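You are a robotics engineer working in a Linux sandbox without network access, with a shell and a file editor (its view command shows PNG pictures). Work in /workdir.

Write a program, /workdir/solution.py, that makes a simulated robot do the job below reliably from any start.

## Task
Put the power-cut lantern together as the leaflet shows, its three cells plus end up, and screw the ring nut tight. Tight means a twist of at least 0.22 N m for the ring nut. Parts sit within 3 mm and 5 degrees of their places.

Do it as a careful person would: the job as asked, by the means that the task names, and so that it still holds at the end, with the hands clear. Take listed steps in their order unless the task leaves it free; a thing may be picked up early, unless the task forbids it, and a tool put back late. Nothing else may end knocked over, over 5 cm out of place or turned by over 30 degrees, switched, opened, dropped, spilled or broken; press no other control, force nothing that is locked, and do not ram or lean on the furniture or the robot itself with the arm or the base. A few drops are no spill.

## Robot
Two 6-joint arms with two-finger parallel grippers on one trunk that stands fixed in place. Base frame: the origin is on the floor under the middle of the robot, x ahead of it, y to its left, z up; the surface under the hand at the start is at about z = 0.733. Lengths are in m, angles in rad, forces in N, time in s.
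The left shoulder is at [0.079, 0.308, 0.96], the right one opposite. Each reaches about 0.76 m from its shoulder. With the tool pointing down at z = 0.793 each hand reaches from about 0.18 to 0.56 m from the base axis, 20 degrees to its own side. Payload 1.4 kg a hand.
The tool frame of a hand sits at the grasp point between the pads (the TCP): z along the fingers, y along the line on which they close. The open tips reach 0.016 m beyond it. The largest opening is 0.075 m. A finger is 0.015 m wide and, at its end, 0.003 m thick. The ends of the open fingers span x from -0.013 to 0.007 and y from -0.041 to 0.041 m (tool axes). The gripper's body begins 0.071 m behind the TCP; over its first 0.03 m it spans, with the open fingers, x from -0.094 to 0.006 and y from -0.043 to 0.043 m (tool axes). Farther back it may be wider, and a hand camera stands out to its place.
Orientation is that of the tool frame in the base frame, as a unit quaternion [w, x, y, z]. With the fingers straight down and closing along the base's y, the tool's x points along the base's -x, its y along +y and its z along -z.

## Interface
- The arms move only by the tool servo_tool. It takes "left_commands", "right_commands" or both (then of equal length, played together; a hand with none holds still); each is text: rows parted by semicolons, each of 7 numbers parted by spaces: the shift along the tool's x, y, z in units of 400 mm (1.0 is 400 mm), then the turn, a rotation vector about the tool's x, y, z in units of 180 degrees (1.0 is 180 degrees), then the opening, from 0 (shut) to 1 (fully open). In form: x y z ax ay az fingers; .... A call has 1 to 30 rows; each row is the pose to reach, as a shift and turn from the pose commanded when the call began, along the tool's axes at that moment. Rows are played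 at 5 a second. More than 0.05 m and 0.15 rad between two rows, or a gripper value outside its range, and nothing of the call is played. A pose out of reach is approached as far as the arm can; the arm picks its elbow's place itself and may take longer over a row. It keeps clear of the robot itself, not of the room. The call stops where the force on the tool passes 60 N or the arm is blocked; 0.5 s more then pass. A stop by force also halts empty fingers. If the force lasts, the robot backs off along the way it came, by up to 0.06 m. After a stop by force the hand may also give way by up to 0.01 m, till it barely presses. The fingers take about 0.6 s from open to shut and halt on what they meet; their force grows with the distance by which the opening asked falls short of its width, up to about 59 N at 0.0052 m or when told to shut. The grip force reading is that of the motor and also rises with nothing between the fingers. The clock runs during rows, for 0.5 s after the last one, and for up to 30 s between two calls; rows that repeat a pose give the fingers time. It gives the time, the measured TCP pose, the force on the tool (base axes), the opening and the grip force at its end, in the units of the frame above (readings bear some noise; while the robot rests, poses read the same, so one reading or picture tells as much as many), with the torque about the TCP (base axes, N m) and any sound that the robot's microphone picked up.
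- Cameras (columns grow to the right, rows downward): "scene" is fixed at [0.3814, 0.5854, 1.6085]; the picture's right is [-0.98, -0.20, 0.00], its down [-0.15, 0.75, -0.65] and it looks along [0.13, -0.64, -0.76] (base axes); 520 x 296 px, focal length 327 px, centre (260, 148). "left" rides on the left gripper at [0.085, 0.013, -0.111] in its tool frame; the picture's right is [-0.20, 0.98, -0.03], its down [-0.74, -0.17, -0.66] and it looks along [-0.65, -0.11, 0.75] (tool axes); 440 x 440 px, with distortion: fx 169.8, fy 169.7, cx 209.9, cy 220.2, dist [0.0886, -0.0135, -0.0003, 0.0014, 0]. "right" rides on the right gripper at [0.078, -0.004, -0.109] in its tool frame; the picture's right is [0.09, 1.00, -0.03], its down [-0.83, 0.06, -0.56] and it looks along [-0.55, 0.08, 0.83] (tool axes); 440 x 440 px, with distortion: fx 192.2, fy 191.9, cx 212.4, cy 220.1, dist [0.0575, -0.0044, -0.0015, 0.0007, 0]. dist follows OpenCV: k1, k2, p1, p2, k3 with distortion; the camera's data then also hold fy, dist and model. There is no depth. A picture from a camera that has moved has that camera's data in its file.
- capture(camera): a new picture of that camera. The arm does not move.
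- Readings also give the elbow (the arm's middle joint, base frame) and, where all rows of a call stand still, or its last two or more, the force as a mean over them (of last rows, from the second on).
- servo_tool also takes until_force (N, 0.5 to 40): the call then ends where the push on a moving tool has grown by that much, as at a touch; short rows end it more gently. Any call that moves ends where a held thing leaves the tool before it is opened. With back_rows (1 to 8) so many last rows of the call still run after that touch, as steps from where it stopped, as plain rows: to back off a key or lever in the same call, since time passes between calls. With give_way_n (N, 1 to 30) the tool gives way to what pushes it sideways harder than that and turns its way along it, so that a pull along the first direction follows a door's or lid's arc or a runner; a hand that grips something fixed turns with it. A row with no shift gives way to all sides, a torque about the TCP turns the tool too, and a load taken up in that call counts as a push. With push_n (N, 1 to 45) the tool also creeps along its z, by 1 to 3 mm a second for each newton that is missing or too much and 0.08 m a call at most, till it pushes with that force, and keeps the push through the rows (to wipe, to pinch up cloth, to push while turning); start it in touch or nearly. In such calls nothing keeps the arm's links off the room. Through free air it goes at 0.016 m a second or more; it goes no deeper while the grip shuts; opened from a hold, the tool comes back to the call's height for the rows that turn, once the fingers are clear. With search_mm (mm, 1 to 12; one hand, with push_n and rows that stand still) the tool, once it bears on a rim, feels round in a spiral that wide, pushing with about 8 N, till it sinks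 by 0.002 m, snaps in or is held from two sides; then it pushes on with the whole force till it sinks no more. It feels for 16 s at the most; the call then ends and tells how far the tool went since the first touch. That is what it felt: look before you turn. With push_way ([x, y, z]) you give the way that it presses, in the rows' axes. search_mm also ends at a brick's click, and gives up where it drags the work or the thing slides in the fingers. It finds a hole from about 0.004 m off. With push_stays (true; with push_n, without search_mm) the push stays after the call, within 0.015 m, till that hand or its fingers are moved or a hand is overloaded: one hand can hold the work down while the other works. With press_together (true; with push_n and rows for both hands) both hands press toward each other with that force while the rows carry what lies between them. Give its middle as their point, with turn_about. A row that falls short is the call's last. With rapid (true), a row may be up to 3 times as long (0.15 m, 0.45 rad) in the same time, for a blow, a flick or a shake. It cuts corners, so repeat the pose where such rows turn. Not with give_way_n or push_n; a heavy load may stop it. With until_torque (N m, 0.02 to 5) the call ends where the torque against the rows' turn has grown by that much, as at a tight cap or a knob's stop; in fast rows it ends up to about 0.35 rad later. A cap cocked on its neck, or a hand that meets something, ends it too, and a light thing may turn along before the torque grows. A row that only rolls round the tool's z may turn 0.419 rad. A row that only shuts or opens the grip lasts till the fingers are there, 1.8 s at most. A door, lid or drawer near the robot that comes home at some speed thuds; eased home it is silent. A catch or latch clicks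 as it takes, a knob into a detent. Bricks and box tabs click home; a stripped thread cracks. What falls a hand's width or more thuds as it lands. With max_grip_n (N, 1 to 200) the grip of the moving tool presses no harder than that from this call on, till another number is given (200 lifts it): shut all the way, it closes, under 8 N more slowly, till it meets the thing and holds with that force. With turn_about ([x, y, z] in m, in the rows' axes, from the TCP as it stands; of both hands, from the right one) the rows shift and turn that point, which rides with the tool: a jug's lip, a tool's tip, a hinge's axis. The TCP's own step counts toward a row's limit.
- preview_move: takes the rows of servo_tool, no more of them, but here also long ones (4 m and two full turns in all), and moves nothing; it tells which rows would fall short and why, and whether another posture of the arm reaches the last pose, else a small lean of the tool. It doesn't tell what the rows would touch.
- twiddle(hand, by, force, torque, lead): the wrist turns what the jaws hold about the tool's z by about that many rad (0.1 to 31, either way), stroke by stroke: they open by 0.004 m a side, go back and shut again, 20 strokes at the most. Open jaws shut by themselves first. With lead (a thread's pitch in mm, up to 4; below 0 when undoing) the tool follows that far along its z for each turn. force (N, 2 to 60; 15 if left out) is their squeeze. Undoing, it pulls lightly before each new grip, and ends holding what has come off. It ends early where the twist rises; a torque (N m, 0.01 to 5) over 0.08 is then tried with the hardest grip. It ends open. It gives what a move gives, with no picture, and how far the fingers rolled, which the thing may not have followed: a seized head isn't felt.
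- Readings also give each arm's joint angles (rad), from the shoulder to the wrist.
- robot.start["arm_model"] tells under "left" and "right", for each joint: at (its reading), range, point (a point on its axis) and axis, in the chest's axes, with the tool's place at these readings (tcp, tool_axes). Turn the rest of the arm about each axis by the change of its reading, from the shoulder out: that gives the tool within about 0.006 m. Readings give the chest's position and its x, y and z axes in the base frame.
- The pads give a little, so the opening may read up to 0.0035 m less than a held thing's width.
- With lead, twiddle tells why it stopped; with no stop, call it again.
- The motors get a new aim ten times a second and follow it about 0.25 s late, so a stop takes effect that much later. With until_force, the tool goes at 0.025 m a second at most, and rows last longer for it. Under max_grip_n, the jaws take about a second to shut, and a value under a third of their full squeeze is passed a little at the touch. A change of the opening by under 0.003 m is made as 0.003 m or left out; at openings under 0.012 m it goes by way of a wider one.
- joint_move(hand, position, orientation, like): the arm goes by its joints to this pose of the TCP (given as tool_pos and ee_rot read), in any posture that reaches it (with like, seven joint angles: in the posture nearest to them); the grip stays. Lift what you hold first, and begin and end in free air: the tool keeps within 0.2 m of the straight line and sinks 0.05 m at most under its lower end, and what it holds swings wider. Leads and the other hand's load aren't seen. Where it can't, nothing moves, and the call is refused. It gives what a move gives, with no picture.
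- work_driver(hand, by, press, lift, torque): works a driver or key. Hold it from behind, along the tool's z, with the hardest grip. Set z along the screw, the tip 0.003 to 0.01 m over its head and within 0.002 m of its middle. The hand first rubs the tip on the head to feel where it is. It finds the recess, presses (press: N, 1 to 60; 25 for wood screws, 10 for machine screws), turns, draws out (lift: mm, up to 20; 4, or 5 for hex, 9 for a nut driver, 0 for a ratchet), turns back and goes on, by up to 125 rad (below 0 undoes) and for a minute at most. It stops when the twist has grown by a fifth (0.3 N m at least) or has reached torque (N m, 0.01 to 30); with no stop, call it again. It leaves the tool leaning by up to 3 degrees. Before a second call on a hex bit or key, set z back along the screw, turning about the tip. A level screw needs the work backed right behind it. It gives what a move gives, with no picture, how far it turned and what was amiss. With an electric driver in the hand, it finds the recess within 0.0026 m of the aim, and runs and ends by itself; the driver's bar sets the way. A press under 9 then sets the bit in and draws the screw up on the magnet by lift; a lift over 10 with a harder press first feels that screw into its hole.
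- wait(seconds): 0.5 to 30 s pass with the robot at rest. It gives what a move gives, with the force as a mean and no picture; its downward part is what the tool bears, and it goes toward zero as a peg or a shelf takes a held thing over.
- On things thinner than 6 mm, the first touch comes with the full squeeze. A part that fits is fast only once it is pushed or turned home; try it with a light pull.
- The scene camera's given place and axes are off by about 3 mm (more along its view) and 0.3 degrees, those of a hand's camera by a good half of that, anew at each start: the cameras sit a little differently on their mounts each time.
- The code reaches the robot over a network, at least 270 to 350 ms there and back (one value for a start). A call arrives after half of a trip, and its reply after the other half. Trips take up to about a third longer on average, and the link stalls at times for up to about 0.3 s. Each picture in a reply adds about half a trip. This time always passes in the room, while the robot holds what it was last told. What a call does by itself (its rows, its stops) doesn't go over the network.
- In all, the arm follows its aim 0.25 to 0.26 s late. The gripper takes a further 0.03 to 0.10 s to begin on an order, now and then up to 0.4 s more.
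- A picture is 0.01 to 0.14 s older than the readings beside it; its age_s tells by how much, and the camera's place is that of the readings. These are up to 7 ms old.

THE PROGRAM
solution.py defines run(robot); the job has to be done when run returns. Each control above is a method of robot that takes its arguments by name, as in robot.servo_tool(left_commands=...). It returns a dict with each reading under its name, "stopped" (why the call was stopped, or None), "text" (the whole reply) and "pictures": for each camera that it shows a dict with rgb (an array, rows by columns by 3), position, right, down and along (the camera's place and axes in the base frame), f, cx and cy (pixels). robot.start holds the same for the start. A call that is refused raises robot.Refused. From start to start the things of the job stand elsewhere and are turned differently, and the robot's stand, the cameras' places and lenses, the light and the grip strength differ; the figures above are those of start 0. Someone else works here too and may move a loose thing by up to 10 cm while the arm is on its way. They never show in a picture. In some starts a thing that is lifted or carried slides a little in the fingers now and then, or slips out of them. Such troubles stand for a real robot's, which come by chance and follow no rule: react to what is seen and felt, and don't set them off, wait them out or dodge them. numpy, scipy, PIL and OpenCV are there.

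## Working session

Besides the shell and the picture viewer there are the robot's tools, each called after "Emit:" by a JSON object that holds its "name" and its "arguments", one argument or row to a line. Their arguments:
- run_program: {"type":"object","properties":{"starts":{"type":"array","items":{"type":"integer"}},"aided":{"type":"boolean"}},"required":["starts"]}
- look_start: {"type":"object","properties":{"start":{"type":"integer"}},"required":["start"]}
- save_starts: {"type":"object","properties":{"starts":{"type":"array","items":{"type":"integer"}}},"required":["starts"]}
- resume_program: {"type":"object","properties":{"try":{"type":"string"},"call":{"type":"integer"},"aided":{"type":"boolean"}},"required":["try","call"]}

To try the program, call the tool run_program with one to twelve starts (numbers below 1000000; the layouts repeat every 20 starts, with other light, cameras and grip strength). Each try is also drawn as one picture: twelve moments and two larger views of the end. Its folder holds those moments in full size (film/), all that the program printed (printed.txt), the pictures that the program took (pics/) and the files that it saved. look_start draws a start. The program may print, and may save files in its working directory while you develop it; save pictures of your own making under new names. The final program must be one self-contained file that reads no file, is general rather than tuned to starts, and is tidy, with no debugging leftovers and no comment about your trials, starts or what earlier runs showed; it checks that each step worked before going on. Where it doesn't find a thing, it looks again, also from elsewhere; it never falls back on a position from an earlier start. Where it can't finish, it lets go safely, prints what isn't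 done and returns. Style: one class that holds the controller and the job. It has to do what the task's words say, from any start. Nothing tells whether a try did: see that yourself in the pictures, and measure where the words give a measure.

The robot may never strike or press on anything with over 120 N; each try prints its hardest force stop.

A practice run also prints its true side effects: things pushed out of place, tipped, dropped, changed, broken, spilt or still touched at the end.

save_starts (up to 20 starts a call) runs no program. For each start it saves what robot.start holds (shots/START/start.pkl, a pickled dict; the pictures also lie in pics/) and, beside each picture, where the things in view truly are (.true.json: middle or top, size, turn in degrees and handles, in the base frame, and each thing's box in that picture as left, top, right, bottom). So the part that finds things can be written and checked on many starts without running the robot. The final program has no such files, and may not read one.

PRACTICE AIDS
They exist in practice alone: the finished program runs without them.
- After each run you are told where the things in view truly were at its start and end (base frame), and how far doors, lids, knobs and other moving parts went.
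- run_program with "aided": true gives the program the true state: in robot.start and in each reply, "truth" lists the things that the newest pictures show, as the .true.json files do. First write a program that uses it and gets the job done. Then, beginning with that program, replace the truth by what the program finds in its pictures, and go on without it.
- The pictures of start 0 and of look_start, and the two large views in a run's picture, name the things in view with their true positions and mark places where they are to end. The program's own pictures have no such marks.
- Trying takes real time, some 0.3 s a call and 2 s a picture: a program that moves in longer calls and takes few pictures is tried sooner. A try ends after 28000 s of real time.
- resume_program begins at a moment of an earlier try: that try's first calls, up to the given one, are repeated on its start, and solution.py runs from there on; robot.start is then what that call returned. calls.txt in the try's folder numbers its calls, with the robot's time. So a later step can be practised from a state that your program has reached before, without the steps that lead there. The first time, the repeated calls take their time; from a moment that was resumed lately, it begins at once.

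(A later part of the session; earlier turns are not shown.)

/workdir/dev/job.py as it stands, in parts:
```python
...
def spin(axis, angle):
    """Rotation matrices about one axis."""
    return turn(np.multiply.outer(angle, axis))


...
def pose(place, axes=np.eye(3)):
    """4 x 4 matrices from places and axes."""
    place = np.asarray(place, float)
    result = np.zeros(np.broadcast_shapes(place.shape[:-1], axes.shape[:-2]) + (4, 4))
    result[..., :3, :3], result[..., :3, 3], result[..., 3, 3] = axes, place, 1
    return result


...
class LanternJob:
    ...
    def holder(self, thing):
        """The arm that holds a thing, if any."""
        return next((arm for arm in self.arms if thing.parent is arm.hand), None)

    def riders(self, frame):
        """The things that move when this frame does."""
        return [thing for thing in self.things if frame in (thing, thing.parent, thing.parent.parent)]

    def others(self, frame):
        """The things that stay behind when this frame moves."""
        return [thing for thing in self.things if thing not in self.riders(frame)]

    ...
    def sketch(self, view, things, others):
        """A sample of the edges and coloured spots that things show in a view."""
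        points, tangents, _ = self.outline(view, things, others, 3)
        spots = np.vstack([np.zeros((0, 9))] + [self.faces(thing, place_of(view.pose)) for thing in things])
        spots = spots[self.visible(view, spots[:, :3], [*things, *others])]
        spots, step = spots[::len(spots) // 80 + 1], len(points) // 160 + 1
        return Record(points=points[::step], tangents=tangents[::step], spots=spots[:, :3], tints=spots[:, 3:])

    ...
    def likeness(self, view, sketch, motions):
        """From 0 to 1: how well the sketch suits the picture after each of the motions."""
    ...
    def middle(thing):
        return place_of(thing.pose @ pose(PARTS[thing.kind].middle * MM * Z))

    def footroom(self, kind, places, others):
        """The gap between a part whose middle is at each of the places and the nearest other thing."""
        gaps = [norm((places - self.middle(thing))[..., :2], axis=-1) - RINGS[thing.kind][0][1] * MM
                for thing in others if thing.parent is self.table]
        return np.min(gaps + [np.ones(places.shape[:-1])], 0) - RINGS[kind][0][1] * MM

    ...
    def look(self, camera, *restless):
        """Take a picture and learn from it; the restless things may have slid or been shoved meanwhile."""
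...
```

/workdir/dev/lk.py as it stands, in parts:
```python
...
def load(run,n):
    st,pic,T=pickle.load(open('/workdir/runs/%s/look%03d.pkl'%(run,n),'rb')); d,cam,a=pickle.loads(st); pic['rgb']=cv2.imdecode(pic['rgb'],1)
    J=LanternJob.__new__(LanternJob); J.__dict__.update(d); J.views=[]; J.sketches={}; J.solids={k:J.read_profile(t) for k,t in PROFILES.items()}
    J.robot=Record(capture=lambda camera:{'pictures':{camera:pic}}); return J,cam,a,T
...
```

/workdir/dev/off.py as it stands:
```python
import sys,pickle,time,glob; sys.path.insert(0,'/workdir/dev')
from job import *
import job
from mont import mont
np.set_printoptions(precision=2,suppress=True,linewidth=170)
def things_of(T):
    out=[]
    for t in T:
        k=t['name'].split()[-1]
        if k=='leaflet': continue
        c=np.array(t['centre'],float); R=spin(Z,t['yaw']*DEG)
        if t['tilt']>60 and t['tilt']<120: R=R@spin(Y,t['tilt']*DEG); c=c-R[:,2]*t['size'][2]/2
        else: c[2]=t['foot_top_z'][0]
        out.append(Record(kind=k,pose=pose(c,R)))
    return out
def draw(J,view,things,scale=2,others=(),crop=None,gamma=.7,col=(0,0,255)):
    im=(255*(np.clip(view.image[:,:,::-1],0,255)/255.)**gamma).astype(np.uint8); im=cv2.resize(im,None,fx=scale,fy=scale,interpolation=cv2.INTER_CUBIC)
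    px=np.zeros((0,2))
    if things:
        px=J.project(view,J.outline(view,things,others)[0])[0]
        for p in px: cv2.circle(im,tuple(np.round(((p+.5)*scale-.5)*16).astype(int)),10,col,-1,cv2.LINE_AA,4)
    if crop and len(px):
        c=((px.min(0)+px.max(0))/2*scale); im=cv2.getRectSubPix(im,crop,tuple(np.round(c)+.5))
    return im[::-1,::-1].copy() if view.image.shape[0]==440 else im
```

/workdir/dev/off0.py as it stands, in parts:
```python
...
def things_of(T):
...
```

```bash
cd /workdir/dev && cat > aud.py <<'E'
from lk import *
from multiprocessing import Pool
def one(f):
    run,n=f.split('/')[-2],int(f[-7:-4]); J,cam,a,T=load(run,n); v=J.look(cam,*a); out=[]; T=things_of(T); rng=np.random.default_rng(n)
    for t in J.things:
        e=min([norm(J.middle(t)-J.middle(x)) for x in T if x.kind==t.kind]+[9])
        if .025<e<8: continue
        tag=t.kind+('/held' if J.holder(t) else '/in' if t.parent is J.base else '')
        for absent in (0,1):
            if absent:
                if t.parent is not J.table or t is J.base: continue
                g=Record(kind=t.kind,pose=pose(spin(Z,rng.uniform(0,7))@X*rng.uniform(.05,.1))@t.pose)
                if J.footroom(t.kind,J.middle(g),J.others(t))<0: continue
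            sk=J.sketch(v,[g] if absent else J.riders(t),J.others(t))
            if len(sk.points)>20 and len(sk.spots)>20: out.append((tag,absent,cam.name=='scene',J.likeness(v,sk,np.eye(4)[None])[0],run,n))
    return out
if __name__=='__main__':
    files=[]
    for a in sys.argv[1:]:
        run,lo,hi=a.split(':'); files+=[f for f in sorted(glob.glob('/workdir/runs/%s/look*.pkl'%run)) if int(lo)<=int(f[-7:-4])<=int(hi)]
    D=sum(Pool(2).map(one,files),[])
    for k in sorted({d[:2] for d in D}):
        x=sorted((d[3:] for d in D if d[:2]==k)); w=x[-1 if k[1] else 0]
        print(k,len(x),np.round(np.percentile([d[0] for d in x],[0,3,10,50,90,97,100]),2),w[1][4:],w[2])
E
export OMP_NUM_THREADS=1 OPENBLAS_NUM_THREADS=1; python3 aud.py 024_start2:5:400 024_start9:5:420 024_start6:5:126
```

```text
('base', 0) 261 [0.14 0.26 0.31 0.48 0.64 0.69 0.9 ] start9 293
('base/held', 0) 6 [0.43 0.44 0.46 0.57 0.66 0.67 0.67] start2 29
('cell', 0) 118 [0.24 0.27 0.41 0.67 0.76 0.85 0.91] start9 44
('cell', 1) 102 [-0.01  0.    0.01  0.03  0.06  0.08  0.18] start6 71
('cell/held', 0) 59 [0.19 0.2  0.26 0.45 0.66 0.71 0.73] start9 78
('cell/in', 0) 121 [0.2  0.26 0.3  0.49 0.69 0.73 0.76] start2 150
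('globe', 0) 72 [0.04 0.18 0.24 0.41 0.51 0.56 0.62] start9 97
('globe', 1) 71 [0.   0.   0.02 0.13 0.22 0.26 0.28] start2 228
('globe/held', 0) 16 [0.05 0.05 0.07 0.33 0.4  0.44 0.47] start9 203
('globe/in', 0) 67 [0.08 0.17 0.21 0.27 0.41 0.69 0.81] start9 293
('hood', 0) 92 [0.32 0.43 0.55 0.69 0.78 0.81 0.89] start9 208
('hood', 1) 87 [-0.01  0.    0.    0.02  0.07  0.1   0.25] start9 121
('hood/held', 0) 19 [0.35 0.36 0.38 0.46 0.6  0.67 0.72] start9 289
('hood/in', 0) 24 [0.38 0.39 0.41 0.69 0.8  0.87 0.89] start9 409
('housing', 0) 105 [0.18 0.33 0.41 0.56 0.69 0.76 0.84] start2 117
('housing', 1) 92 [-0.01  0.    0.01  0.05  0.17  0.26  0.48] start6 98
('housing/held', 0) 29 [0.28 0.34 0.39 0.52 0.63 0.72 0.83] start2 192
('housing/in', 0) 97 [0.17 0.29 0.34 0.49 0.68 0.74 0.87] start9 293
('nut', 0) 93 [0.28 0.32 0.45 0.61 0.79 0.84 0.9 ] start9 64
('nut', 1) 97 [-0.    0.01  0.02  0.04  0.06  0.09  0.16] start9 238
('nut/held', 0) 5 [0.45 0.47 0.52 0.66 0.75 0.77 0.77] start2 359
('nut/in', 0) 21 [0.31 0.35 0.39 0.67 0.74 0.8  0.81] start9 381
('tower', 0) 44 [0.08 0.18 0.32 0.49 0.62 0.66 0.68] start9 162
('tower', 1) 55 [-0.07  0.01  0.06  0.13  0.22  0.28  0.32] start6 47
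('tower/held', 0) 13 [0.19 0.21 0.26 0.38 0.55 0.6  0.62] start2 263
('tower/in', 0) 76 [0.09 0.1  0.13 0.26 0.49 0.57 0.61] start2 363
```

```bash
cd /workdir; ls; wc src/*.py
```

```text
dev
old
pics
runs
shots
solution.py
src
start0
  124  1183  6855 src/00_head.py
   72   250  2093 src/10_math.py
  122   670  6114 src/20_init.py
   77   560  4515 src/30_kin.py
   98   649  5585 src/35_motion.py
  112   857  6648 src/40_shapes.py
  138   945  7983 src/50_vision.py
  168  1265 10832 src/55_search.py
   88   440  4244 src/58_look.py
  212  1528 12924 src/60_plan.py
  173  1084  9685 src/70_handle.py
   67   405  3738 src/80_nut.py
   93   445  4375 src/90_main.py
 1544 10281 85591 total
```

```bash
cd /workdir; cat src/00_head.py src/10_math.py src/20_init.py
```

```text
"""Put the power-cut lantern together: cells, housing, light tower, globe, hood and ring nut.

Every part is a turned shape whose outline is fitted to the edges in the pictures. One Kalman
filter holds the parts' poses together with the errors of the arms and cameras, so the hands are
steered by what they see. Lengths are in metres and angles in radians, unless noted otherwise.
"""
from contextlib import suppress
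from types import SimpleNamespace as Record

import cv2
import numpy as np
from numpy.linalg import norm
from scipy.linalg import block_diag
from scipy.spatial import ConvexHull
from scipy.spatial.transform import Rotation

MM = 0.001
DEG = np.pi / 180
X, Y, Z = np.eye(3)
ORIGIN = np.zeros(3)
MM_DEG = np.array([MM, MM, MM, DEG, DEG, DEG])
TABLE_HEIGHT = 0.733
TRUNK_FRONT, TRUNK_TOP = 0.168, 0.925
ROBOT_SIDES = np.array([[0, 0.5], [0, -0.5]])
# Other things may stand farther than FREE_BORDER from the parts, and up to FREE_HEIGHT high.
FREE_BORDER, FREE_HEIGHT = 0.13, 0.29

# The arm. Its joints are: swing, shoulder, elbow, wrist pitch, wrist yaw and roll.
ARM_ROOT = np.array([0.06, 0.3, 0.9602])
SHOULDER, UPPER_ARM, WRIST = 0.02, 0.264, 0.074
FOREARM, FOREARM_BEND = np.hypot(0.245, 0.06), np.arctan2(0.06, 0.245)
WRIST_TO_TCP = np.array([0.044, 0.0, 0.1663])
TOOL_AHEAD = np.array([-Z, Y, X]).T
TOOL_DOWN = np.array([-X, Y, -Z]).T
JOINT_LOW = np.array([-1.7, -1.0, 0.48, -1.46, -1.42, -1.98])
JOINT_HIGH = np.array([1.7, 1.95, 2.85, 1.46, 1.42, 1.98])
# A motor rests LAG behind its command and sinks by SAG; its link follows with some PLAY and
# droops by up to FLEX as the hand's leverage on it grows past FLEX_LEVER.
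JOINT_LAG = np.array([6.7, 26.0, 17.5, 23.0, 17.0, 14.5]) / 1000
JOINT_SAG = np.array([0.0, 3.5, 4.0, 0.5, 0.0, 0.0]) / 1000
JOINT_PLAY = np.array([3.2, 1.5, 0.6, 0.9, 1.9, 0.6]) / 1000
JOINT_GIVE = 1 / np.array([80, 80, 80, 10, 10, 10])
JOINT_FLEX = np.array([0.0, 15.0, 3.0, 4.5, 1.3, 0.0]) / 1000
FLEX_LEVER = np.array([1.0, 1.0, 1.0, 0.015, 0.015, 1.0])
HAND_MIDDLE = np.array([-0.03, 0.0, -0.1])
ARM_GAP = 0.06
FULL_OPENING = 0.075
FINGER_SLICES = [(14.5, 1.5), (11, 1.8), (7, 2.1), (2.5, 2.5), (-3, 3), (-9, 3.5), (-17, 5), (-28, 7), (-45, 11)]
FINGER_BALL = np.array([-25, 0, -35, 68]) * MM
PAD, FINGERTIP = np.array([[0.5, 0, 9.5], [0.5, 0, 16]]) * MM

# Profiles of the parts in mm: "radius height colour" for each corner, from the foot outward
# and up. The colour is that of the face that begins there; a capital marks a visible edge.
# g: green, k: black, m: metal, r: red, y: yellow, w: white, c: clear.
PROFILES = {
    "plate": "0 0 g, 53.4 0 g, 55.7 2.7 g, 55.7 13.9 g, 54.8 15.3 g, 53.5 15.7 g, 49.4 15.7 G,"
             "49.2 24.2 G, 47.7 24.3 G, 46.4 15.7 G, 0 15.7 g",
    "rod": "2.9 15.7 m, 2.9 182.3 m, 1.8 183.6 m, 0 183.6 m",
    "cup": "19.1 15.7 K, 19 33.2 k, 17.8 33.5 K, 16.7 15.9 G, 7.8 15.9 M, 0 15.9 m",
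    "cell": "0 0 m, 16.2 0 R, 16.3 42.1 Y, 16.3 57.6 M, 15.4 58.6 m, 0 58.6 m",
    "housing": "0 60 g, 51 60 g, 51 0 g, 53.4 0 g, 52.7 61.6 g, 51.8 64.1 g, 48.8 65.6 g, 31.2 65.7 G,"
               "31.3 70.5 G, 29.4 70.8 G, 28.6 65.7 g, 19.5 65.7 G, 18.4 77.6 G, 4 77.6 K, 3.6 60 k",
    "tower": "3.3 0 w, 13 0 w, 13 2.8 W, 9.4 4.6 w, 9.5 49.7 W, 3.5 49.7 K, 3.3 0 k",
    "globe": "25.2 0 C, 27.8 0 C, 27.8 68 C",
    "hood": "3.4 0 g, 22.8 0 g, 23.5 6.1 g, 46 6.2 g, 45.9 7.9 g, 17.9 16 G, 17.8 26.8 G, 3.6 26.8 k, 3.4 0 k",
    "nut": "0 0 k, 2.8 0 K, 12.6 0 k, 14.1 1.7 k, 14.1 13 k, 12.6 15.5 k, 0 15.5 k",
    "ring": "10.6 -1.6 m, 11.7 -1.1 m, 12.2 0 m, 11.7 1.1 m, 10.6 1.6 m, 9.5 1.1 m, 9 0 m, 9.5 -1.1 m,"
            "10.6 -1.6 m",
}
CUP_PLACES = 27.6 * MM * np.array([[np.cos(a), np.sin(a), 0] for a in np.array([90, 210, 330]) * DEG])
RING_HEIGHT = 25.8 * MM
# What each colour looks like, and by how much it varies: log brightness, red/green and green/blue.
TINTS = {
    "g": (4.1, -0.45, 0.3, 0.6, 0.22, 0.25),
    "k": (3.5, -0.05, 0.05, 0.75, 0.3, 0.2),
    "m": (4.7, 0.0, 0.0, 0.8, 0.2, 0.25),
    "r": (4.0, 0.72, 0.42, 0.5, 0.33, 0.45),
    "y": (4.4, 0.2, 0.8, 0.5, 0.17, 0.5),
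    "w": (4.8, 0.07, 0.1, 0.5, 0.13, 0.18),
    "c": (4.6, 0.05, 0.1, 0.6, 0.2, 0.25),
}

# The room that a part takes up, as rings in mm: inner and outer radius, foot and top.
RINGS = {
    "base": [(0, 56, 0, 17), (0, 49.5, 17, 34), (0, 3, 34, 184)],
    "cell": [(0, 16.3, 0, 60)],
    "housing": [(0, 53.5, 0, 66), (28.5, 31.3, 66, 70.5), (0, 18.7, 66, 78)],
    "tower": [(0, 13, 0, 4), (0, 9.5, 4, 50)],
    "globe": [(0, 28, 0, 68)],
    "hood": [(0, 46, 0, 9), (0, 36, 9, 13), (0, 25, 13, 15.5), (0, 18, 15.5, 27)],
    "nut": [(0, 14.2, 0, 16), (0, 12, 16, 38)],
}
# The parts in the leaflet's order, in mm: height of the middle and radius on which it lies on its side;
# width of the grip, of the open fingers around it, and the floor above which they stay; its foot's height
# in the lantern, from how far above that it comes down, and how far above it has a narrow gate to pass.
PARTS = {
    "base": Record(weight=1.2, middle=20, side=0, width=6, gape=36, floor=130, seat=0, rise=35, gates=()),
    "cell": Record(weight=0.9, middle=30, side=16.3, width=32.5, gape=55, floor=37, seat=16, rise=80, gates=(17.5,)),
    "housing": Record(weight=0.8, middle=35, side=53.5, width=37, gape=49, floor=66, seat=16, rise=190, gates=(108, 9)),
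    "tower": Record(weight=0.2, middle=25, side=11.5, width=19, gape=41, floor=25, seat=94, rise=115, gates=(90,)),
    "globe": Record(weight=0.3, middle=34, side=28, width=55.5, gape=75, floor=40, seat=82, rise=125, gates=(5,)),
    "hood": Record(weight=0.3, middle=12, side=0, width=36, gape=58, floor=15, seat=144, rise=65, gates=(40, 6)),
    "nut": Record(weight=0.3, middle=8, side=14.1, width=28, gape=50, floor=-1, seat=175, rise=36, gates=(8.5,)),
}
SEARCH_ORDER = ("housing", "base", "hood", "cell", "nut", "tower", "globe")
# A picture misses a thing that suits it less than LEAST_LIKENESS; after LOST misses in a row it is sought anew.
LEAST_LIKENESS, LOST = 0.15, 2
# How far, in mm and degrees, a thing creeps between two looks, and how far it may jump now and then.
HELD_CREEP, HELD_JUMP = [0.5, 0.3, 0.5, 0.4, 0.7, 0.4], [4, 0.3, 4, 0.5, 8, 0.5]
LOOSE_CREEP, LOOSE_JUMP = [1, 1, 0, 0, 0, 1], [5, 5, 0, 0, 0, 8]
GRASP_ANGLES = np.arange(-180, 180, 5) * DEG
STAGE_COST, EASY_COST, HOPELESS = 4.0, 4.0, 40.0
WORK_SPOT = np.array([0.46, 0, 0])
GRIP_FORCE, DRAG_FORCE, DRAG_LENGTH = 30, 5, 0.08
# The twist on the nut, over that of its free running, at which it counts as tight (N m).
TIGHT = 0.39
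THREAD_LEAD = 1 * MM / (2 * np.pi)
MOST_TURNS, MOST_STEPS = 8, 18

# Where the left hand waits and looks about (the right one opposite): x, y, z, yaw and tilt in degrees.
LOOKOUTS = [(0.30, 0.36, 1.03, -25, 20), (0.42, 0.20, 1.0, -10, 25), (0.46, 0.34, 1.0, -65, 30),
            (0.33, 0.22, 1.0, 20, 10)]


def turn(vector):
    """Rotation matrices from rotation vectors."""
    return Rotation.from_rotvec(vector).as_matrix()


def spin(axis, angle):
    """Rotation matrices about one axis."""
    return turn(np.multiply.outer(angle, axis))


def twist(matrix):
    """Rotation vectors from rotation matrices."""
    return Rotation.from_matrix(matrix).as_rotvec()


def unit(vector):
    return vector / (norm(vector, axis=-1, keepdims=True) + 1e-12)


def aim(yaw, tilt):
    """Tool axes with the fingers leaning out from straight down by tilt, toward yaw."""
    return spin(Z, yaw) @ spin(Y, -tilt) @ TOOL_DOWN


def pose(place, axes=np.eye(3)):
    """4 x 4 matrices from places and axes."""
    place = np.asarray(place, float)
    result = np.zeros(np.broadcast_shapes(place.shape[:-1], axes.shape[:-2]) + (4, 4))
    result[..., :3, :3], result[..., :3, 3], result[..., 3, 3] = axes, place, 1
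    return result


def place_of(frame):
    return frame[..., :3, 3]


def axes_of(frame):
    return frame[..., :3, :3]


def inverse(frame):
    return np.linalg.inv(frame)


def carry(frame, points):
    """Points given in a frame, in the axes in which that frame is given."""
    return points @ np.swapaxes(axes_of(frame), -1, -2) + (
        place_of(frame) if frame.ndim == 2 else place_of(frame)[:, None])


def nudge(step, pivot=ORIGIN):
    """The motions made of a shift step[:3] and a turn step[3:] about pivot."""
    axes = turn(step[..., 3:])
    return pose(pivot + step[..., :3] - axes @ pivot, axes)


def step_of(frame):
    """The shift and turn that make up a pose."""
    return np.concatenate([place_of(frame), twist(axes_of(frame))], -1)


def lever(frame, pivot=ORIGIN):
    """The matrix that turns a small step in a frame's own axes into an outer one about pivot."""
    axes = axes_of(frame)
    return np.block([[axes, np.cross(place_of(frame) - pivot, axes.T).T], [0 * axes, axes]])


def grid(*values):
    """All combinations of the values, as one flat array for each argument."""
    return [column.ravel() for column in np.meshgrid(*values, indexing="ij")]


class LanternJob:
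    """The controller of both arms and the job that it does.

    A step that goes wrong raises RuntimeError; the job then looks again and tries anew.
    """

    def __init__(self, robot):
        self.robot, self.reply = robot, robot.start
        self.solids = {name: self.read_profile(text) for name, text in PROFILES.items()}
        self.random = np.random.default_rng(0)
        self.frames, self.doubt = [], np.zeros((0, 0))
        self.arms, self.things, self.views, self.sketches = [], [], [], {}
        self.area, self.room = None, ConvexHull(np.r_[ROBOT_SIDES, ROBOT_SIDES * 0.7 + [0.4, 0]])
        self.twists, self.sited, self.tight = [], False, False
        self.table = self.add_frame(None, pose(TABLE_HEIGHT * Z), [0, 0, 8, 0, 0, 0])
        self.scene = self.add_frame(None, self.camera_pose(robot.start["pictures"]["scene"]),
                                    [3, 3, 5, 0.3, 0.3, 0.3], name="scene")
        self.parts = [self.add_frame(self.table, np.eye(4), 0, kind=kind)
                      for kind in PARTS for _ in range(3 if kind == "cell" else 1)]
        self.base = self.parts[0]
        self.add_arm("left", 1)
        self.add_arm("right", -1)

    def add_arm(self, name, side):
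        """An arm is a chain of frames: root, joints, hand and camera, each with its own error."""
        arm = Record(name=name, side=side, origin=ARM_ROOT * [1, side, 1], opening=FULL_OPENING,
                     offsets=np.zeros(6), way=np.zeros(6), lift=0.0)
        arm.angles = arm.motors = arm.command = self.read_joints(arm)
        mount = inverse(self.read_pose(arm)) @ self.camera_pose(self.reply["pictures"][name])
        arm.root = self.add_frame(None, pose(arm.origin), [15, 6, 8, 0.4, 0.8, 0])
        arm.joints = self.add_frame(arm.root, np.eye(4), [10, 10, 10, 3.5, 2, 3.5])
        arm.hand = self.add_frame(arm.joints, np.eye(4), [2, 2, 2, 0.2, 0.2, 0.2])
        arm.camera = self.add_frame(arm.hand, mount, [1.7, 1.7, 2, 0.2, 0.2, 0.2], name=name)
        self.arms.append(arm)
        self.refresh()
        place = place_of(arm.hand.pose)
        self.learn(self.slopes(arm.hand, place)[:3], place_of(self.read_pose(arm)) - place, 6 * MM)

    def other(self, arm):
        return self.arms[arm is self.arms[0]]

    def load(self, arm):
        """The thing that an arm holds, if any."""
        return next((thing for thing in self.things if thing.parent is arm.hand), None)

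    def holder(self, thing):
        """The arm that holds a thing, if any."""
        return next((arm for arm in self.arms if thing.parent is arm.hand), None)

    def riders(self, frame):
        """The things that move when this frame does."""
        return [thing for thing in self.things if frame in (thing, thing.parent, thing.parent.parent)]

    def others(self, frame):
        """The things that stay behind when this frame moves."""
        return [thing for thing in self.things if thing not in self.riders(frame)]

    # ---------------------------------------------------------------- the filter

    def add_frame(self, parent, local, doubt, **more):
        """A frame that rides on its parent, with six slots in the filter; doubt is in mm and degrees."""
        frame = Record(slots=slice(len(self.doubt), len(self.doubt) + 6), parent=parent, local=local,
                       pose=local, gears=np.eye(6), **more)
        self.frames.append(frame)
        self.doubt = block_diag(self.doubt, np.diag((doubt * MM_DEG) ** 2))
        return frame

    def attach(self, thing, parent, where, doubt):
        """Hang a thing on a parent at a pose in the room, in place of all that was known of it."""
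        self.forget(thing)
        self.things.append(thing)
        thing.parent, thing.local, thing.misses = parent, inverse(parent.pose) @ where, 0
        self.refresh()
        self.doubt = self.loosened(thing, doubt)

    def forget(self, thing):
        self.things = [other for other in self.things if other is not thing]
        self.doubt[thing.slots] = self.doubt[:, thing.slots] = 0
        thing.parent = self.table

    def loosened(self, thing, doubt):
        """The filter's covariance if a thing may have moved by doubt (mm and degrees, in its parent's axes)."""
        pivot = PAD if self.holder(thing) else carry(thing.local, PARTS[thing.kind].middle * MM * Z)
        spread = np.c_[np.linalg.inv(lever(thing.local, pivot)) * doubt * MM_DEG, np.eye(6)[5] * doubt[5] * DEG]
        result = self.doubt.copy()
        result[thing.slots, thing.slots] += spread @ spread.T
        return result

    def refresh(self):
        """Work out the pose of every frame in the room."""
        for arm in self.arms:
            joints = arm.angles + self.bend(arm, arm.angles)
            arm.joints.local = self.chain(joints)[0]
            arm.joints.gears = lever(pose(ORIGIN, axes_of(arm.joints.local).T)) @ self.jacobian(joints)
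        for frame in self.frames:
            frame.pose, parent = frame.local, frame.parent
            while parent:
                frame.pose, parent = parent.local @ frame.pose, parent.parent

    def slopes(self, frame, pivot):
        """How a frame shifts and turns about pivot with each slot of the filter."""
        slopes = np.zeros((6, len(self.doubt)))
        while frame:
            slopes[:, frame.slots] = lever(frame.pose, pivot) @ frame.gears
            frame = frame.parent
        return slopes

    def correct(self, change):
        """Move every frame by its share of a change of the filter's state."""
        for frame in self.frames:
            frame.local = frame.local @ nudge(change[frame.slots])
        for arm in self.arms:
            arm.offsets = arm.offsets + change[arm.joints.slots]
        self.refresh()

    def learn(self, slopes, misses, noise):
        """The Kalman update for measurements that differ by misses from what was expected."""
        shared = slopes @ self.doubt
        gain = np.linalg.solve(shared @ slopes.T + noise ** 2 * np.eye(len(misses)), shared).T
        self.doubt = self.doubt - gain @ shared
        self.correct(gain @ misses)
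```

```bash
cd /workdir; cat src/30_kin.py src/35_motion.py src/40_shapes.py
```

```text
    # ---------------------------------------------------------------- kinematics

    @staticmethod
    def chain(joints):
        """From the arm's root: the tool's pose, and the places and axes of the six joints."""
        swing, shoulder, elbow, pitch, yaw, roll = np.asarray(joints).T
        slope = shoulder + elbow + pitch - np.pi / 2
        fore, zero = shoulder + elbow - FOREARM_BEND, 0 * swing
        out = np.cumsum([zero, SHOULDER + zero, UPPER_ARM * np.sin(shoulder),
                         FOREARM * np.sin(fore), WRIST * np.cos(slope), zero], 0)
        up = np.cumsum([zero, zero, UPPER_ARM * np.cos(shoulder),
                        FOREARM * np.cos(fore), -WRIST * np.sin(slope), zero], 0)
        places = np.stack([out * np.cos(swing), out * np.sin(swing), up], -1)
        plane = spin(Z, swing) @ spin(Y, slope)
        axes = plane @ spin(Z, yaw) @ spin(X, roll) @ TOOL_AHEAD
        hinges = np.array([Z + places[0], plane @ Y, plane @ Y, plane @ Y, plane @ Z, axes @ Z])
        return pose(places[5] + axes @ WRIST_TO_TCP, axes), places, hinges

    @staticmethod
    def unchain(tool):
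        """The joint angles for a pose from the arm's root; beyond reach, those of a straight arm."""
        centre = place_of(tool) - axes_of(tool) @ WRIST_TO_TCP
        swing = np.arctan2(centre[..., 1], centre[..., 0])
        rest = spin(Z, -swing) @ axes_of(tool) @ TOOL_AHEAD.T
        slope = (np.arctan2(-rest[..., 2, 0], rest[..., 0, 0]) + 2) % (2 * np.pi) - 2
        yaw = np.arcsin(np.clip(rest[..., 1, 0], -1, 1))
        roll = np.arctan2(-rest[..., 1, 2], rest[..., 1, 1])
        out = np.hypot(centre[..., 0], centre[..., 1]) - SHOULDER - WRIST * np.cos(slope)
        up = centre[..., 2] + WRIST * np.sin(slope)
        cosine = (out ** 2 + up ** 2 - UPPER_ARM ** 2 - FOREARM ** 2) / (2 * UPPER_ARM * FOREARM)
        fold = np.arccos(np.clip(cosine, -1, 1))
        shoulder = np.arctan2(out, up) - np.arctan2(FOREARM * np.sin(fold),
                                                    UPPER_ARM + FOREARM * np.cos(fold))
        elbow = fold + FOREARM_BEND
        return np.stack([swing, shoulder, elbow, slope + np.pi / 2 - shoulder - elbow, yaw, roll], -1)

    def jacobian(self, joints, point=ORIGIN):
        """How a point of the tool shifts, and the tool turns, with each joint."""
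        tool, places, hinges = self.chain(joints)
        shifts = np.cross(hinges, place_of(tool) + axes_of(tool) @ point - places)
        return np.moveaxis(np.concatenate([shifts, hinges], -1), 0, -1)

    def bend(self, arm, angles):
        """By how much the links truly stand off the angles that are read."""
        leverage = -self.jacobian(angles, HAND_MIDDLE)[..., 2, :]
        return arm.offsets + JOINT_FLEX * np.tanh(leverage / FLEX_LEVER)

    def hand_at(self, arm, angles):
        """The true pose of the tool at these angles."""
        return arm.root.pose @ self.chain(angles + self.bend(arm, angles))[0] @ arm.hand.local

    def solve(self, arm, tools):
        """The angles that truly bring the tool to these poses, and how far inside their limits they are."""
        joints = self.unchain(inverse(arm.root.pose) @ tools @ inverse(arm.hand.local))
        angles = joints - self.bend(arm, joints - arm.offsets)
        plain = self.unchain(pose(-arm.origin) @ tools)
        lowest, highest = np.minimum.reduce([angles, joints, plain]), np.maximum(angles, plain)
        return angles, np.minimum(lowest - JOINT_LOW, JOINT_HIGH - highest).min(-1)

    def read_pose(self, arm):
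        w, x, y, z = self.reply[arm.name + "_ee_rot"]
        return pose(self.reply[arm.name + "_tool_pos"], Rotation.from_quat([x, y, z, w]).as_matrix())

    def read_joints(self, arm):
        """The motors' angles as read, sharpened by the finer reading of the tool's pose."""
        swing, shoulder, _, elbow, pitch, yaw, roll = self.reply[arm.name + "_joint angles"]
        joints = np.array([-arm.side * swing, shoulder, elbow, pitch,
                           arm.side * (yaw - np.pi / 2), -arm.side * roll])
        read, tool = self.read_pose(arm), pose(arm.origin) @ self.chain(joints)[0]
        weight = np.array([10, 10, 10, 1, 1, 1])
        miss = weight * np.r_[place_of(read) - place_of(tool), twist(axes_of(read) @ axes_of(tool).T)]
        slopes = weight[:, None] * self.jacobian(joints)
        return joints + np.linalg.solve(slopes.T @ slopes + np.eye(6), slopes.T @ miss)

    def width(self, arm):
        return self.reply[arm.name + "_width"]

    # ---------------------------------------------------------------- moving

    def play(self, arm, commands, **options):
        """Send joint commands to the servo as rows, and take in the readings."""
        for part in np.array_split(commands, (len(commands) + 29) // 30):
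            steps = step_of(inverse(self.chain(arm.command)[0]) @ self.chain(part)[0])
            rows = np.c_[steps[:, :3] / 0.4, steps[:, 3:] / np.pi,
                         np.full(len(part), arm.opening / FULL_OPENING)]
            text = ";".join(" ".join(f"{value:.7f}" for value in row) for row in rows)
            self.reply = self.robot.servo_tool(**{arm.name + "_commands": text}, **options)
            trouble = self.reply["stopped"] or "out of reach" in self.reply["text"] and "a pose was out of reach"
            arm.command = self.read_joints(arm) if trouble else part[-1]
            if trouble and not self.reply["stopped"]:
                self.hold_still(arm)
            for each in self.arms:
                self.track(each)
            self.refresh()
            if trouble:
                raise RuntimeError(trouble)

    def hold_still(self, arm):
        """Make the pose that is read the commanded one."""
        with suppress(self.robot.Refused):
            self.reply = self.robot.joint_move(
                hand=arm.name, position=self.reply[arm.name + "_tool_pos"],
                orientation=self.reply[arm.name + "_ee_rot"], like=self.reply[arm.name + "_joint angles"])

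    def track(self, arm):
        """Follow the motors' readings; the farther they went, the less the hand's last error counts."""
        motors = self.read_joints(arm)
        moved, arm.motors = motors - arm.motors, motors
        arm.angles = np.clip(arm.angles, motors - JOINT_PLAY, motors + JOINT_PLAY)
        kept = np.exp(-norm(moved) / 1.5)
        arm.hand.local = nudge(kept * step_of(arm.hand.local))
        self.doubt[arm.hand.slots] *= kept
        self.doubt[:, arm.hand.slots] *= kept
        wander = 1 + 0.2 * norm(place_of(arm.root.pose) - arm.origin) / MM
        self.doubt[arm.hand.slots, arm.hand.slots] += (1 - kept ** 2) * np.diag(np.repeat([wander, 0.25], 3) * MM_DEG) ** 2

    def bearing(self, arm, angles):
        """By how much each joint yields to a newton of weight at the fingers."""
        return JOINT_GIVE * self.jacobian(angles + arm.offsets, PAD)[..., 2, :]

    def follow(self, arm, path, lift=None, **options):
        """Lead the links along a path of angles, one row each, ahead by what friction, play and the load take."""
        at, lead = arm.angles, arm.command - arm.angles - arm.lift * self.bearing(arm, arm.angles)
        arm.lift = arm.lift if lift is None else lift
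        commands = [arm.command]
        for target, borne in zip(path, arm.lift * self.bearing(arm, path)):
            way = np.sign(target - at)
            moves = np.abs(target - at) > np.where(way == arm.way, 0, 0.002)
            fresh = moves & ((way != arm.way) | (np.abs(target - arm.angles) > 0.1))
            lead = np.where(fresh, way * (JOINT_LAG + JOINT_PLAY) - JOINT_SAG, lead)
            if len(commands) == 1 and fresh.any():
                commands += list(arm.command + np.outer([0.45, 0.95], at + lead + borne - arm.command))
            at, arm.way = np.where(moves, target, at), np.where(moves, way, arm.way)
            commands.append(np.clip(at + lead + borne, JOINT_LOW - 0.07, JOINT_HIGH + 0.07))
        rows = [np.linspace(begin, end, int(self.length(begin, end) / 1.3) + 2)[1:]
                for begin, end in zip(commands, commands[1:] + commands[-1:])]
        arm.angles = at
        self.play(arm, np.vstack(rows), **options)

    def weigh(self, arm):
        """After a move through free air: learn the load's weight from how far the joints have yielded."""
        bearing = self.bearing(arm, arm.angles)
        miss = arm.command - arm.motors + JOINT_SAG - arm.way * JOINT_LAG - arm.lift * bearing
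        arm.lift += 0.7 * (bearing @ miss) / (bearing @ bearing + 0.003 ** 2)

    def length(self, begin, end):
        """The way between two postures, in rows of an easy pace."""
        tools = self.chain(np.linspace(begin, end, 6))[0]
        steps = step_of(inverse(tools[:-1]) @ tools[1:])
        return 5 * max(norm(steps[:, :3], axis=1).max() / 0.035, norm(steps[:, 3:], axis=1).max() / 0.11)

    @staticmethod
    def eased(rows):
        """Shares of a way that begin and end gently, and are nowhere longer than one in rows."""
        shares = np.linspace(0, 1, int(1.3 * rows) + 4)[1:]
        return shares - 0.55 * np.sin(2 * np.pi * shares) / (2 * np.pi) - 0.25 * np.sin(4 * np.pi * shares) / (4 * np.pi)

    def swing(self, arm, angles):
        """Go straight to a posture, joint by joint alike."""
        shares = self.eased(self.length(arm.angles, angles))
        self.follow(arm, arm.angles + np.outer(shares, angles - arm.angles))

    def slide(self, arm, tool, pace=0.015, **options):
        """Bring the tool to a pose along a straight line, by up to pace in a row."""
        step = step_of(inverse(arm.hand.pose) @ tool)
        shares = self.eased(max(norm(step[:3]) / pace, norm(step[3:]) / 0.1))
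        path, slack = self.solve(arm, arm.hand.pose @ nudge(np.outer(shares, step)))
        if slack[-1] < -0.1:
            raise RuntimeError(f"a pose is beyond the {arm.name} arm's reach")
        self.follow(arm, path, **options)

    def set_fingers(self, arm, opening, force=200):
        arm.opening = opening
        self.play(arm, np.tile(arm.command, (2, 1)), max_grip_n=force)

    # ---------------------------------------------------------------- shapes

    @staticmethod
    def read_profile(text):
        corners = [corner.split() for corner in text.split(",")]
        points = np.array([corner[:2] for corner in corners], float) * MM
        along = unit(np.diff(points, axis=0))
        return Record(points=points, normals=along[:, ::-1] * [1, -1],
                      sharp=np.array([corner[2].isupper() for corner in corners]),
                      colours=[corner[2].lower() for corner in corners],
                      clear=corners[0][2] == "C")

    def pieces(self, thing):
        """The turned solids of a thing with their poses."""
        if thing.kind == "base":
            return [(self.solids["plate"], thing.pose), (self.solids["rod"], thing.pose)] + [
                (self.solids["cup"], thing.pose @ pose(place)) for place in CUP_PLACES]
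        if thing.kind == "nut":
            return [(self.solids["nut"], thing.pose),
                    (self.solids["ring"], thing.pose @ pose(RING_HEIGHT * Z, spin(X, np.pi / 2)))]
        return [(self.solids[thing.kind], thing.pose)]

    @staticmethod
    def solid_edges(solid, eye, spacing):
        """Points, tangents and outward normals along the edges that a solid shows to an eye."""
        radius, height = solid.points.T
        counts = np.where(radius > 0, np.maximum(8, 2 * np.pi * radius / spacing), 0).astype(int)
        corner = np.repeat(np.arange(len(radius)), counts)
        angle = np.concatenate([np.arange(n) * 2 * np.pi / max(n, 1) for n in counts])
        out = np.c_[np.cos(angle), np.sin(angle), 0 * angle]
        toward = np.c_[out @ eye - radius[corner], eye[2] - height[corner]]
        before = solid.normals[np.maximum(corner - 1, 0)]
        after = solid.normals[np.minimum(corner, len(radius) - 2)]
        facing = ((before * toward).sum(1) > 0) * 1 + ((after * toward).sum(1) > 0)
        convex = before[:, 0] * after[:, 1] > before[:, 1] * after[:, 0]
        keep = (facing == 1) & convex | (facing == 2) & solid.sharp[corner] | solid.clear
        mean = unit(before + after)
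        edges = [np.hstack([out * radius[corner, None] + Z * height[corner, None], np.cross(Z, out),
                            out * mean[:, :1] + Z * mean[:, 1:]])[keep]]
        for start, end, normal in zip(solid.points, solid.points[1:], solid.normals):
            cosine = (normal @ start - normal[1] * eye[2]) / (normal[0] * np.hypot(*eye[:2]) + 1e-12)
            count = int(norm(end - start) / spacing)
            if abs(cosine) >= 1 or count < 1 or normal[0] <= 0:
                continue
            line = start + np.outer((np.arange(count) + 0.5) / count, end - start)
            for side in (-1, 1):
                angle = np.arctan2(eye[1], eye[0]) + side * np.arccos(cosine)
                plane = np.array([[np.cos(angle), np.sin(angle), 0], Z])
                ways = np.r_[unit(end - start) @ plane, normal @ plane]
                edges.append(np.hstack([line @ plane, np.tile(ways, (count, 1))]))
        return np.split(np.vstack(edges), 3, axis=1)

    @staticmethod
    def solid_hides(solid, eye, points):
        """Whether the solid stands between each point and the eye."""
        hides = np.zeros(len(points), bool)
        rays = unit(eye - points)
        middle = Z * solid.points[:, 1].mean()
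        near = norm(np.cross(middle - points, rays), axis=1) < norm(solid.points - middle[1:], axis=1).max()
        (x, y, z), (u, v, w) = points[near].T[:, :, None], rays[near].T[:, :, None]
        (radius, height), (out, up) = solid.points[:-1].T, np.diff(solid.points, axis=0).T
        offset, slope = radius * up + (z - height) * out, w * out
        a = (u * u + v * v) * up ** 2 - slope ** 2 + 1e-20
        b = (x * u + y * v) * up ** 2 - offset * slope
        c = (x * x + y * y) * up ** 2 - offset ** 2
        square = np.where(up == 0, 0, b * b - a * c)
        for sign in (-1, 1):
            way = (-b + sign * np.sqrt(np.maximum(square, 0))) / a
            share = ((np.hypot(x + way * u, y + way * v) - radius) * out
                     + (z + way * w - height) * up) / (out ** 2 + up ** 2)
            hides[near] |= ((square >= 0) & (way > 0) & (share >= 0) & (share <= 1)
                            & (way < norm(eye - points[near], axis=1)[:, None])).any(1)
        return hides

    @staticmethod
    def hand_balls(width):
        """Centres and radii of balls that fill a hand with its fingers this far apart."""
        half, balls = width / MM / 2, []
        for z, radius in FINGER_SLICES:
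            for x in np.linspace(7 - radius, radius - 6 - 0.85 * (16 - z), 4):
                balls += [(x, side * (half + radius), z, radius) for side in (-1, 1)]
        span = max(30, half + 12)
        balls += [(x, y, -74, 14) for x, y in zip(*grid(np.linspace(-81, -6, 5), np.linspace(-span, span, 6)))]
        balls += [(-44, 0, z, 33) for z in (-105, -130, -160)]
        balls += [(x, 0, -110, 9) for x in range(-5, 70, 14)]
        return np.array(balls) * MM

    @staticmethod
    def part_balls(kind):
        """Centres and radii of balls that line a part's outside."""
        balls = []
        for _, outer, foot, top in RINGS[kind]:
            size = min(outer, (top - foot) / 2, 12)
            angles, heights = grid(np.linspace(0, 2 * np.pi, int((outer - size) / 3) + 1, endpoint=False),
                                   np.linspace(foot + size, top - size, int((top - foot) / 25) + 1))
            balls.append(np.c_[(outer - size) * np.cos(angles), (outer - size) * np.sin(angles), heights,
                               size + 0 * angles])
        return np.vstack(balls) * MM

    def body_balls(self, arm, angles, width, loaded=False):
        """Centres (for each posture) and radii of balls that fill an arm, its hand and camera, and its load."""
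        tool, places, hinges = self.chain(angles + self.bend(arm, angles))
        balls = np.vstack([self.hand_balls(width), np.r_[carry(arm.camera.local, -10 * MM * Z), 26 * MM]])
        if loaded and (load := self.load(arm)):
            lining = self.part_balls(load.kind)
            balls = np.vstack([balls, np.c_[carry(load.local, lining[:, :3]), lining[:, 3]]])
        links = np.concatenate([np.linspace(places[2], places[3], 7), 
                                np.linspace(places[3], places[4] + 0.036 * hinges[4], 3)[1:]])
        centres = np.concatenate([carry(arm.root.pose, np.moveaxis(links, 0, -2)),
                                  carry(arm.root.pose @ tool @ arm.hand.local, balls[:, :3])], -2)
        return centres, np.r_[[42 * MM] * len(links), balls[:, 3]]
```

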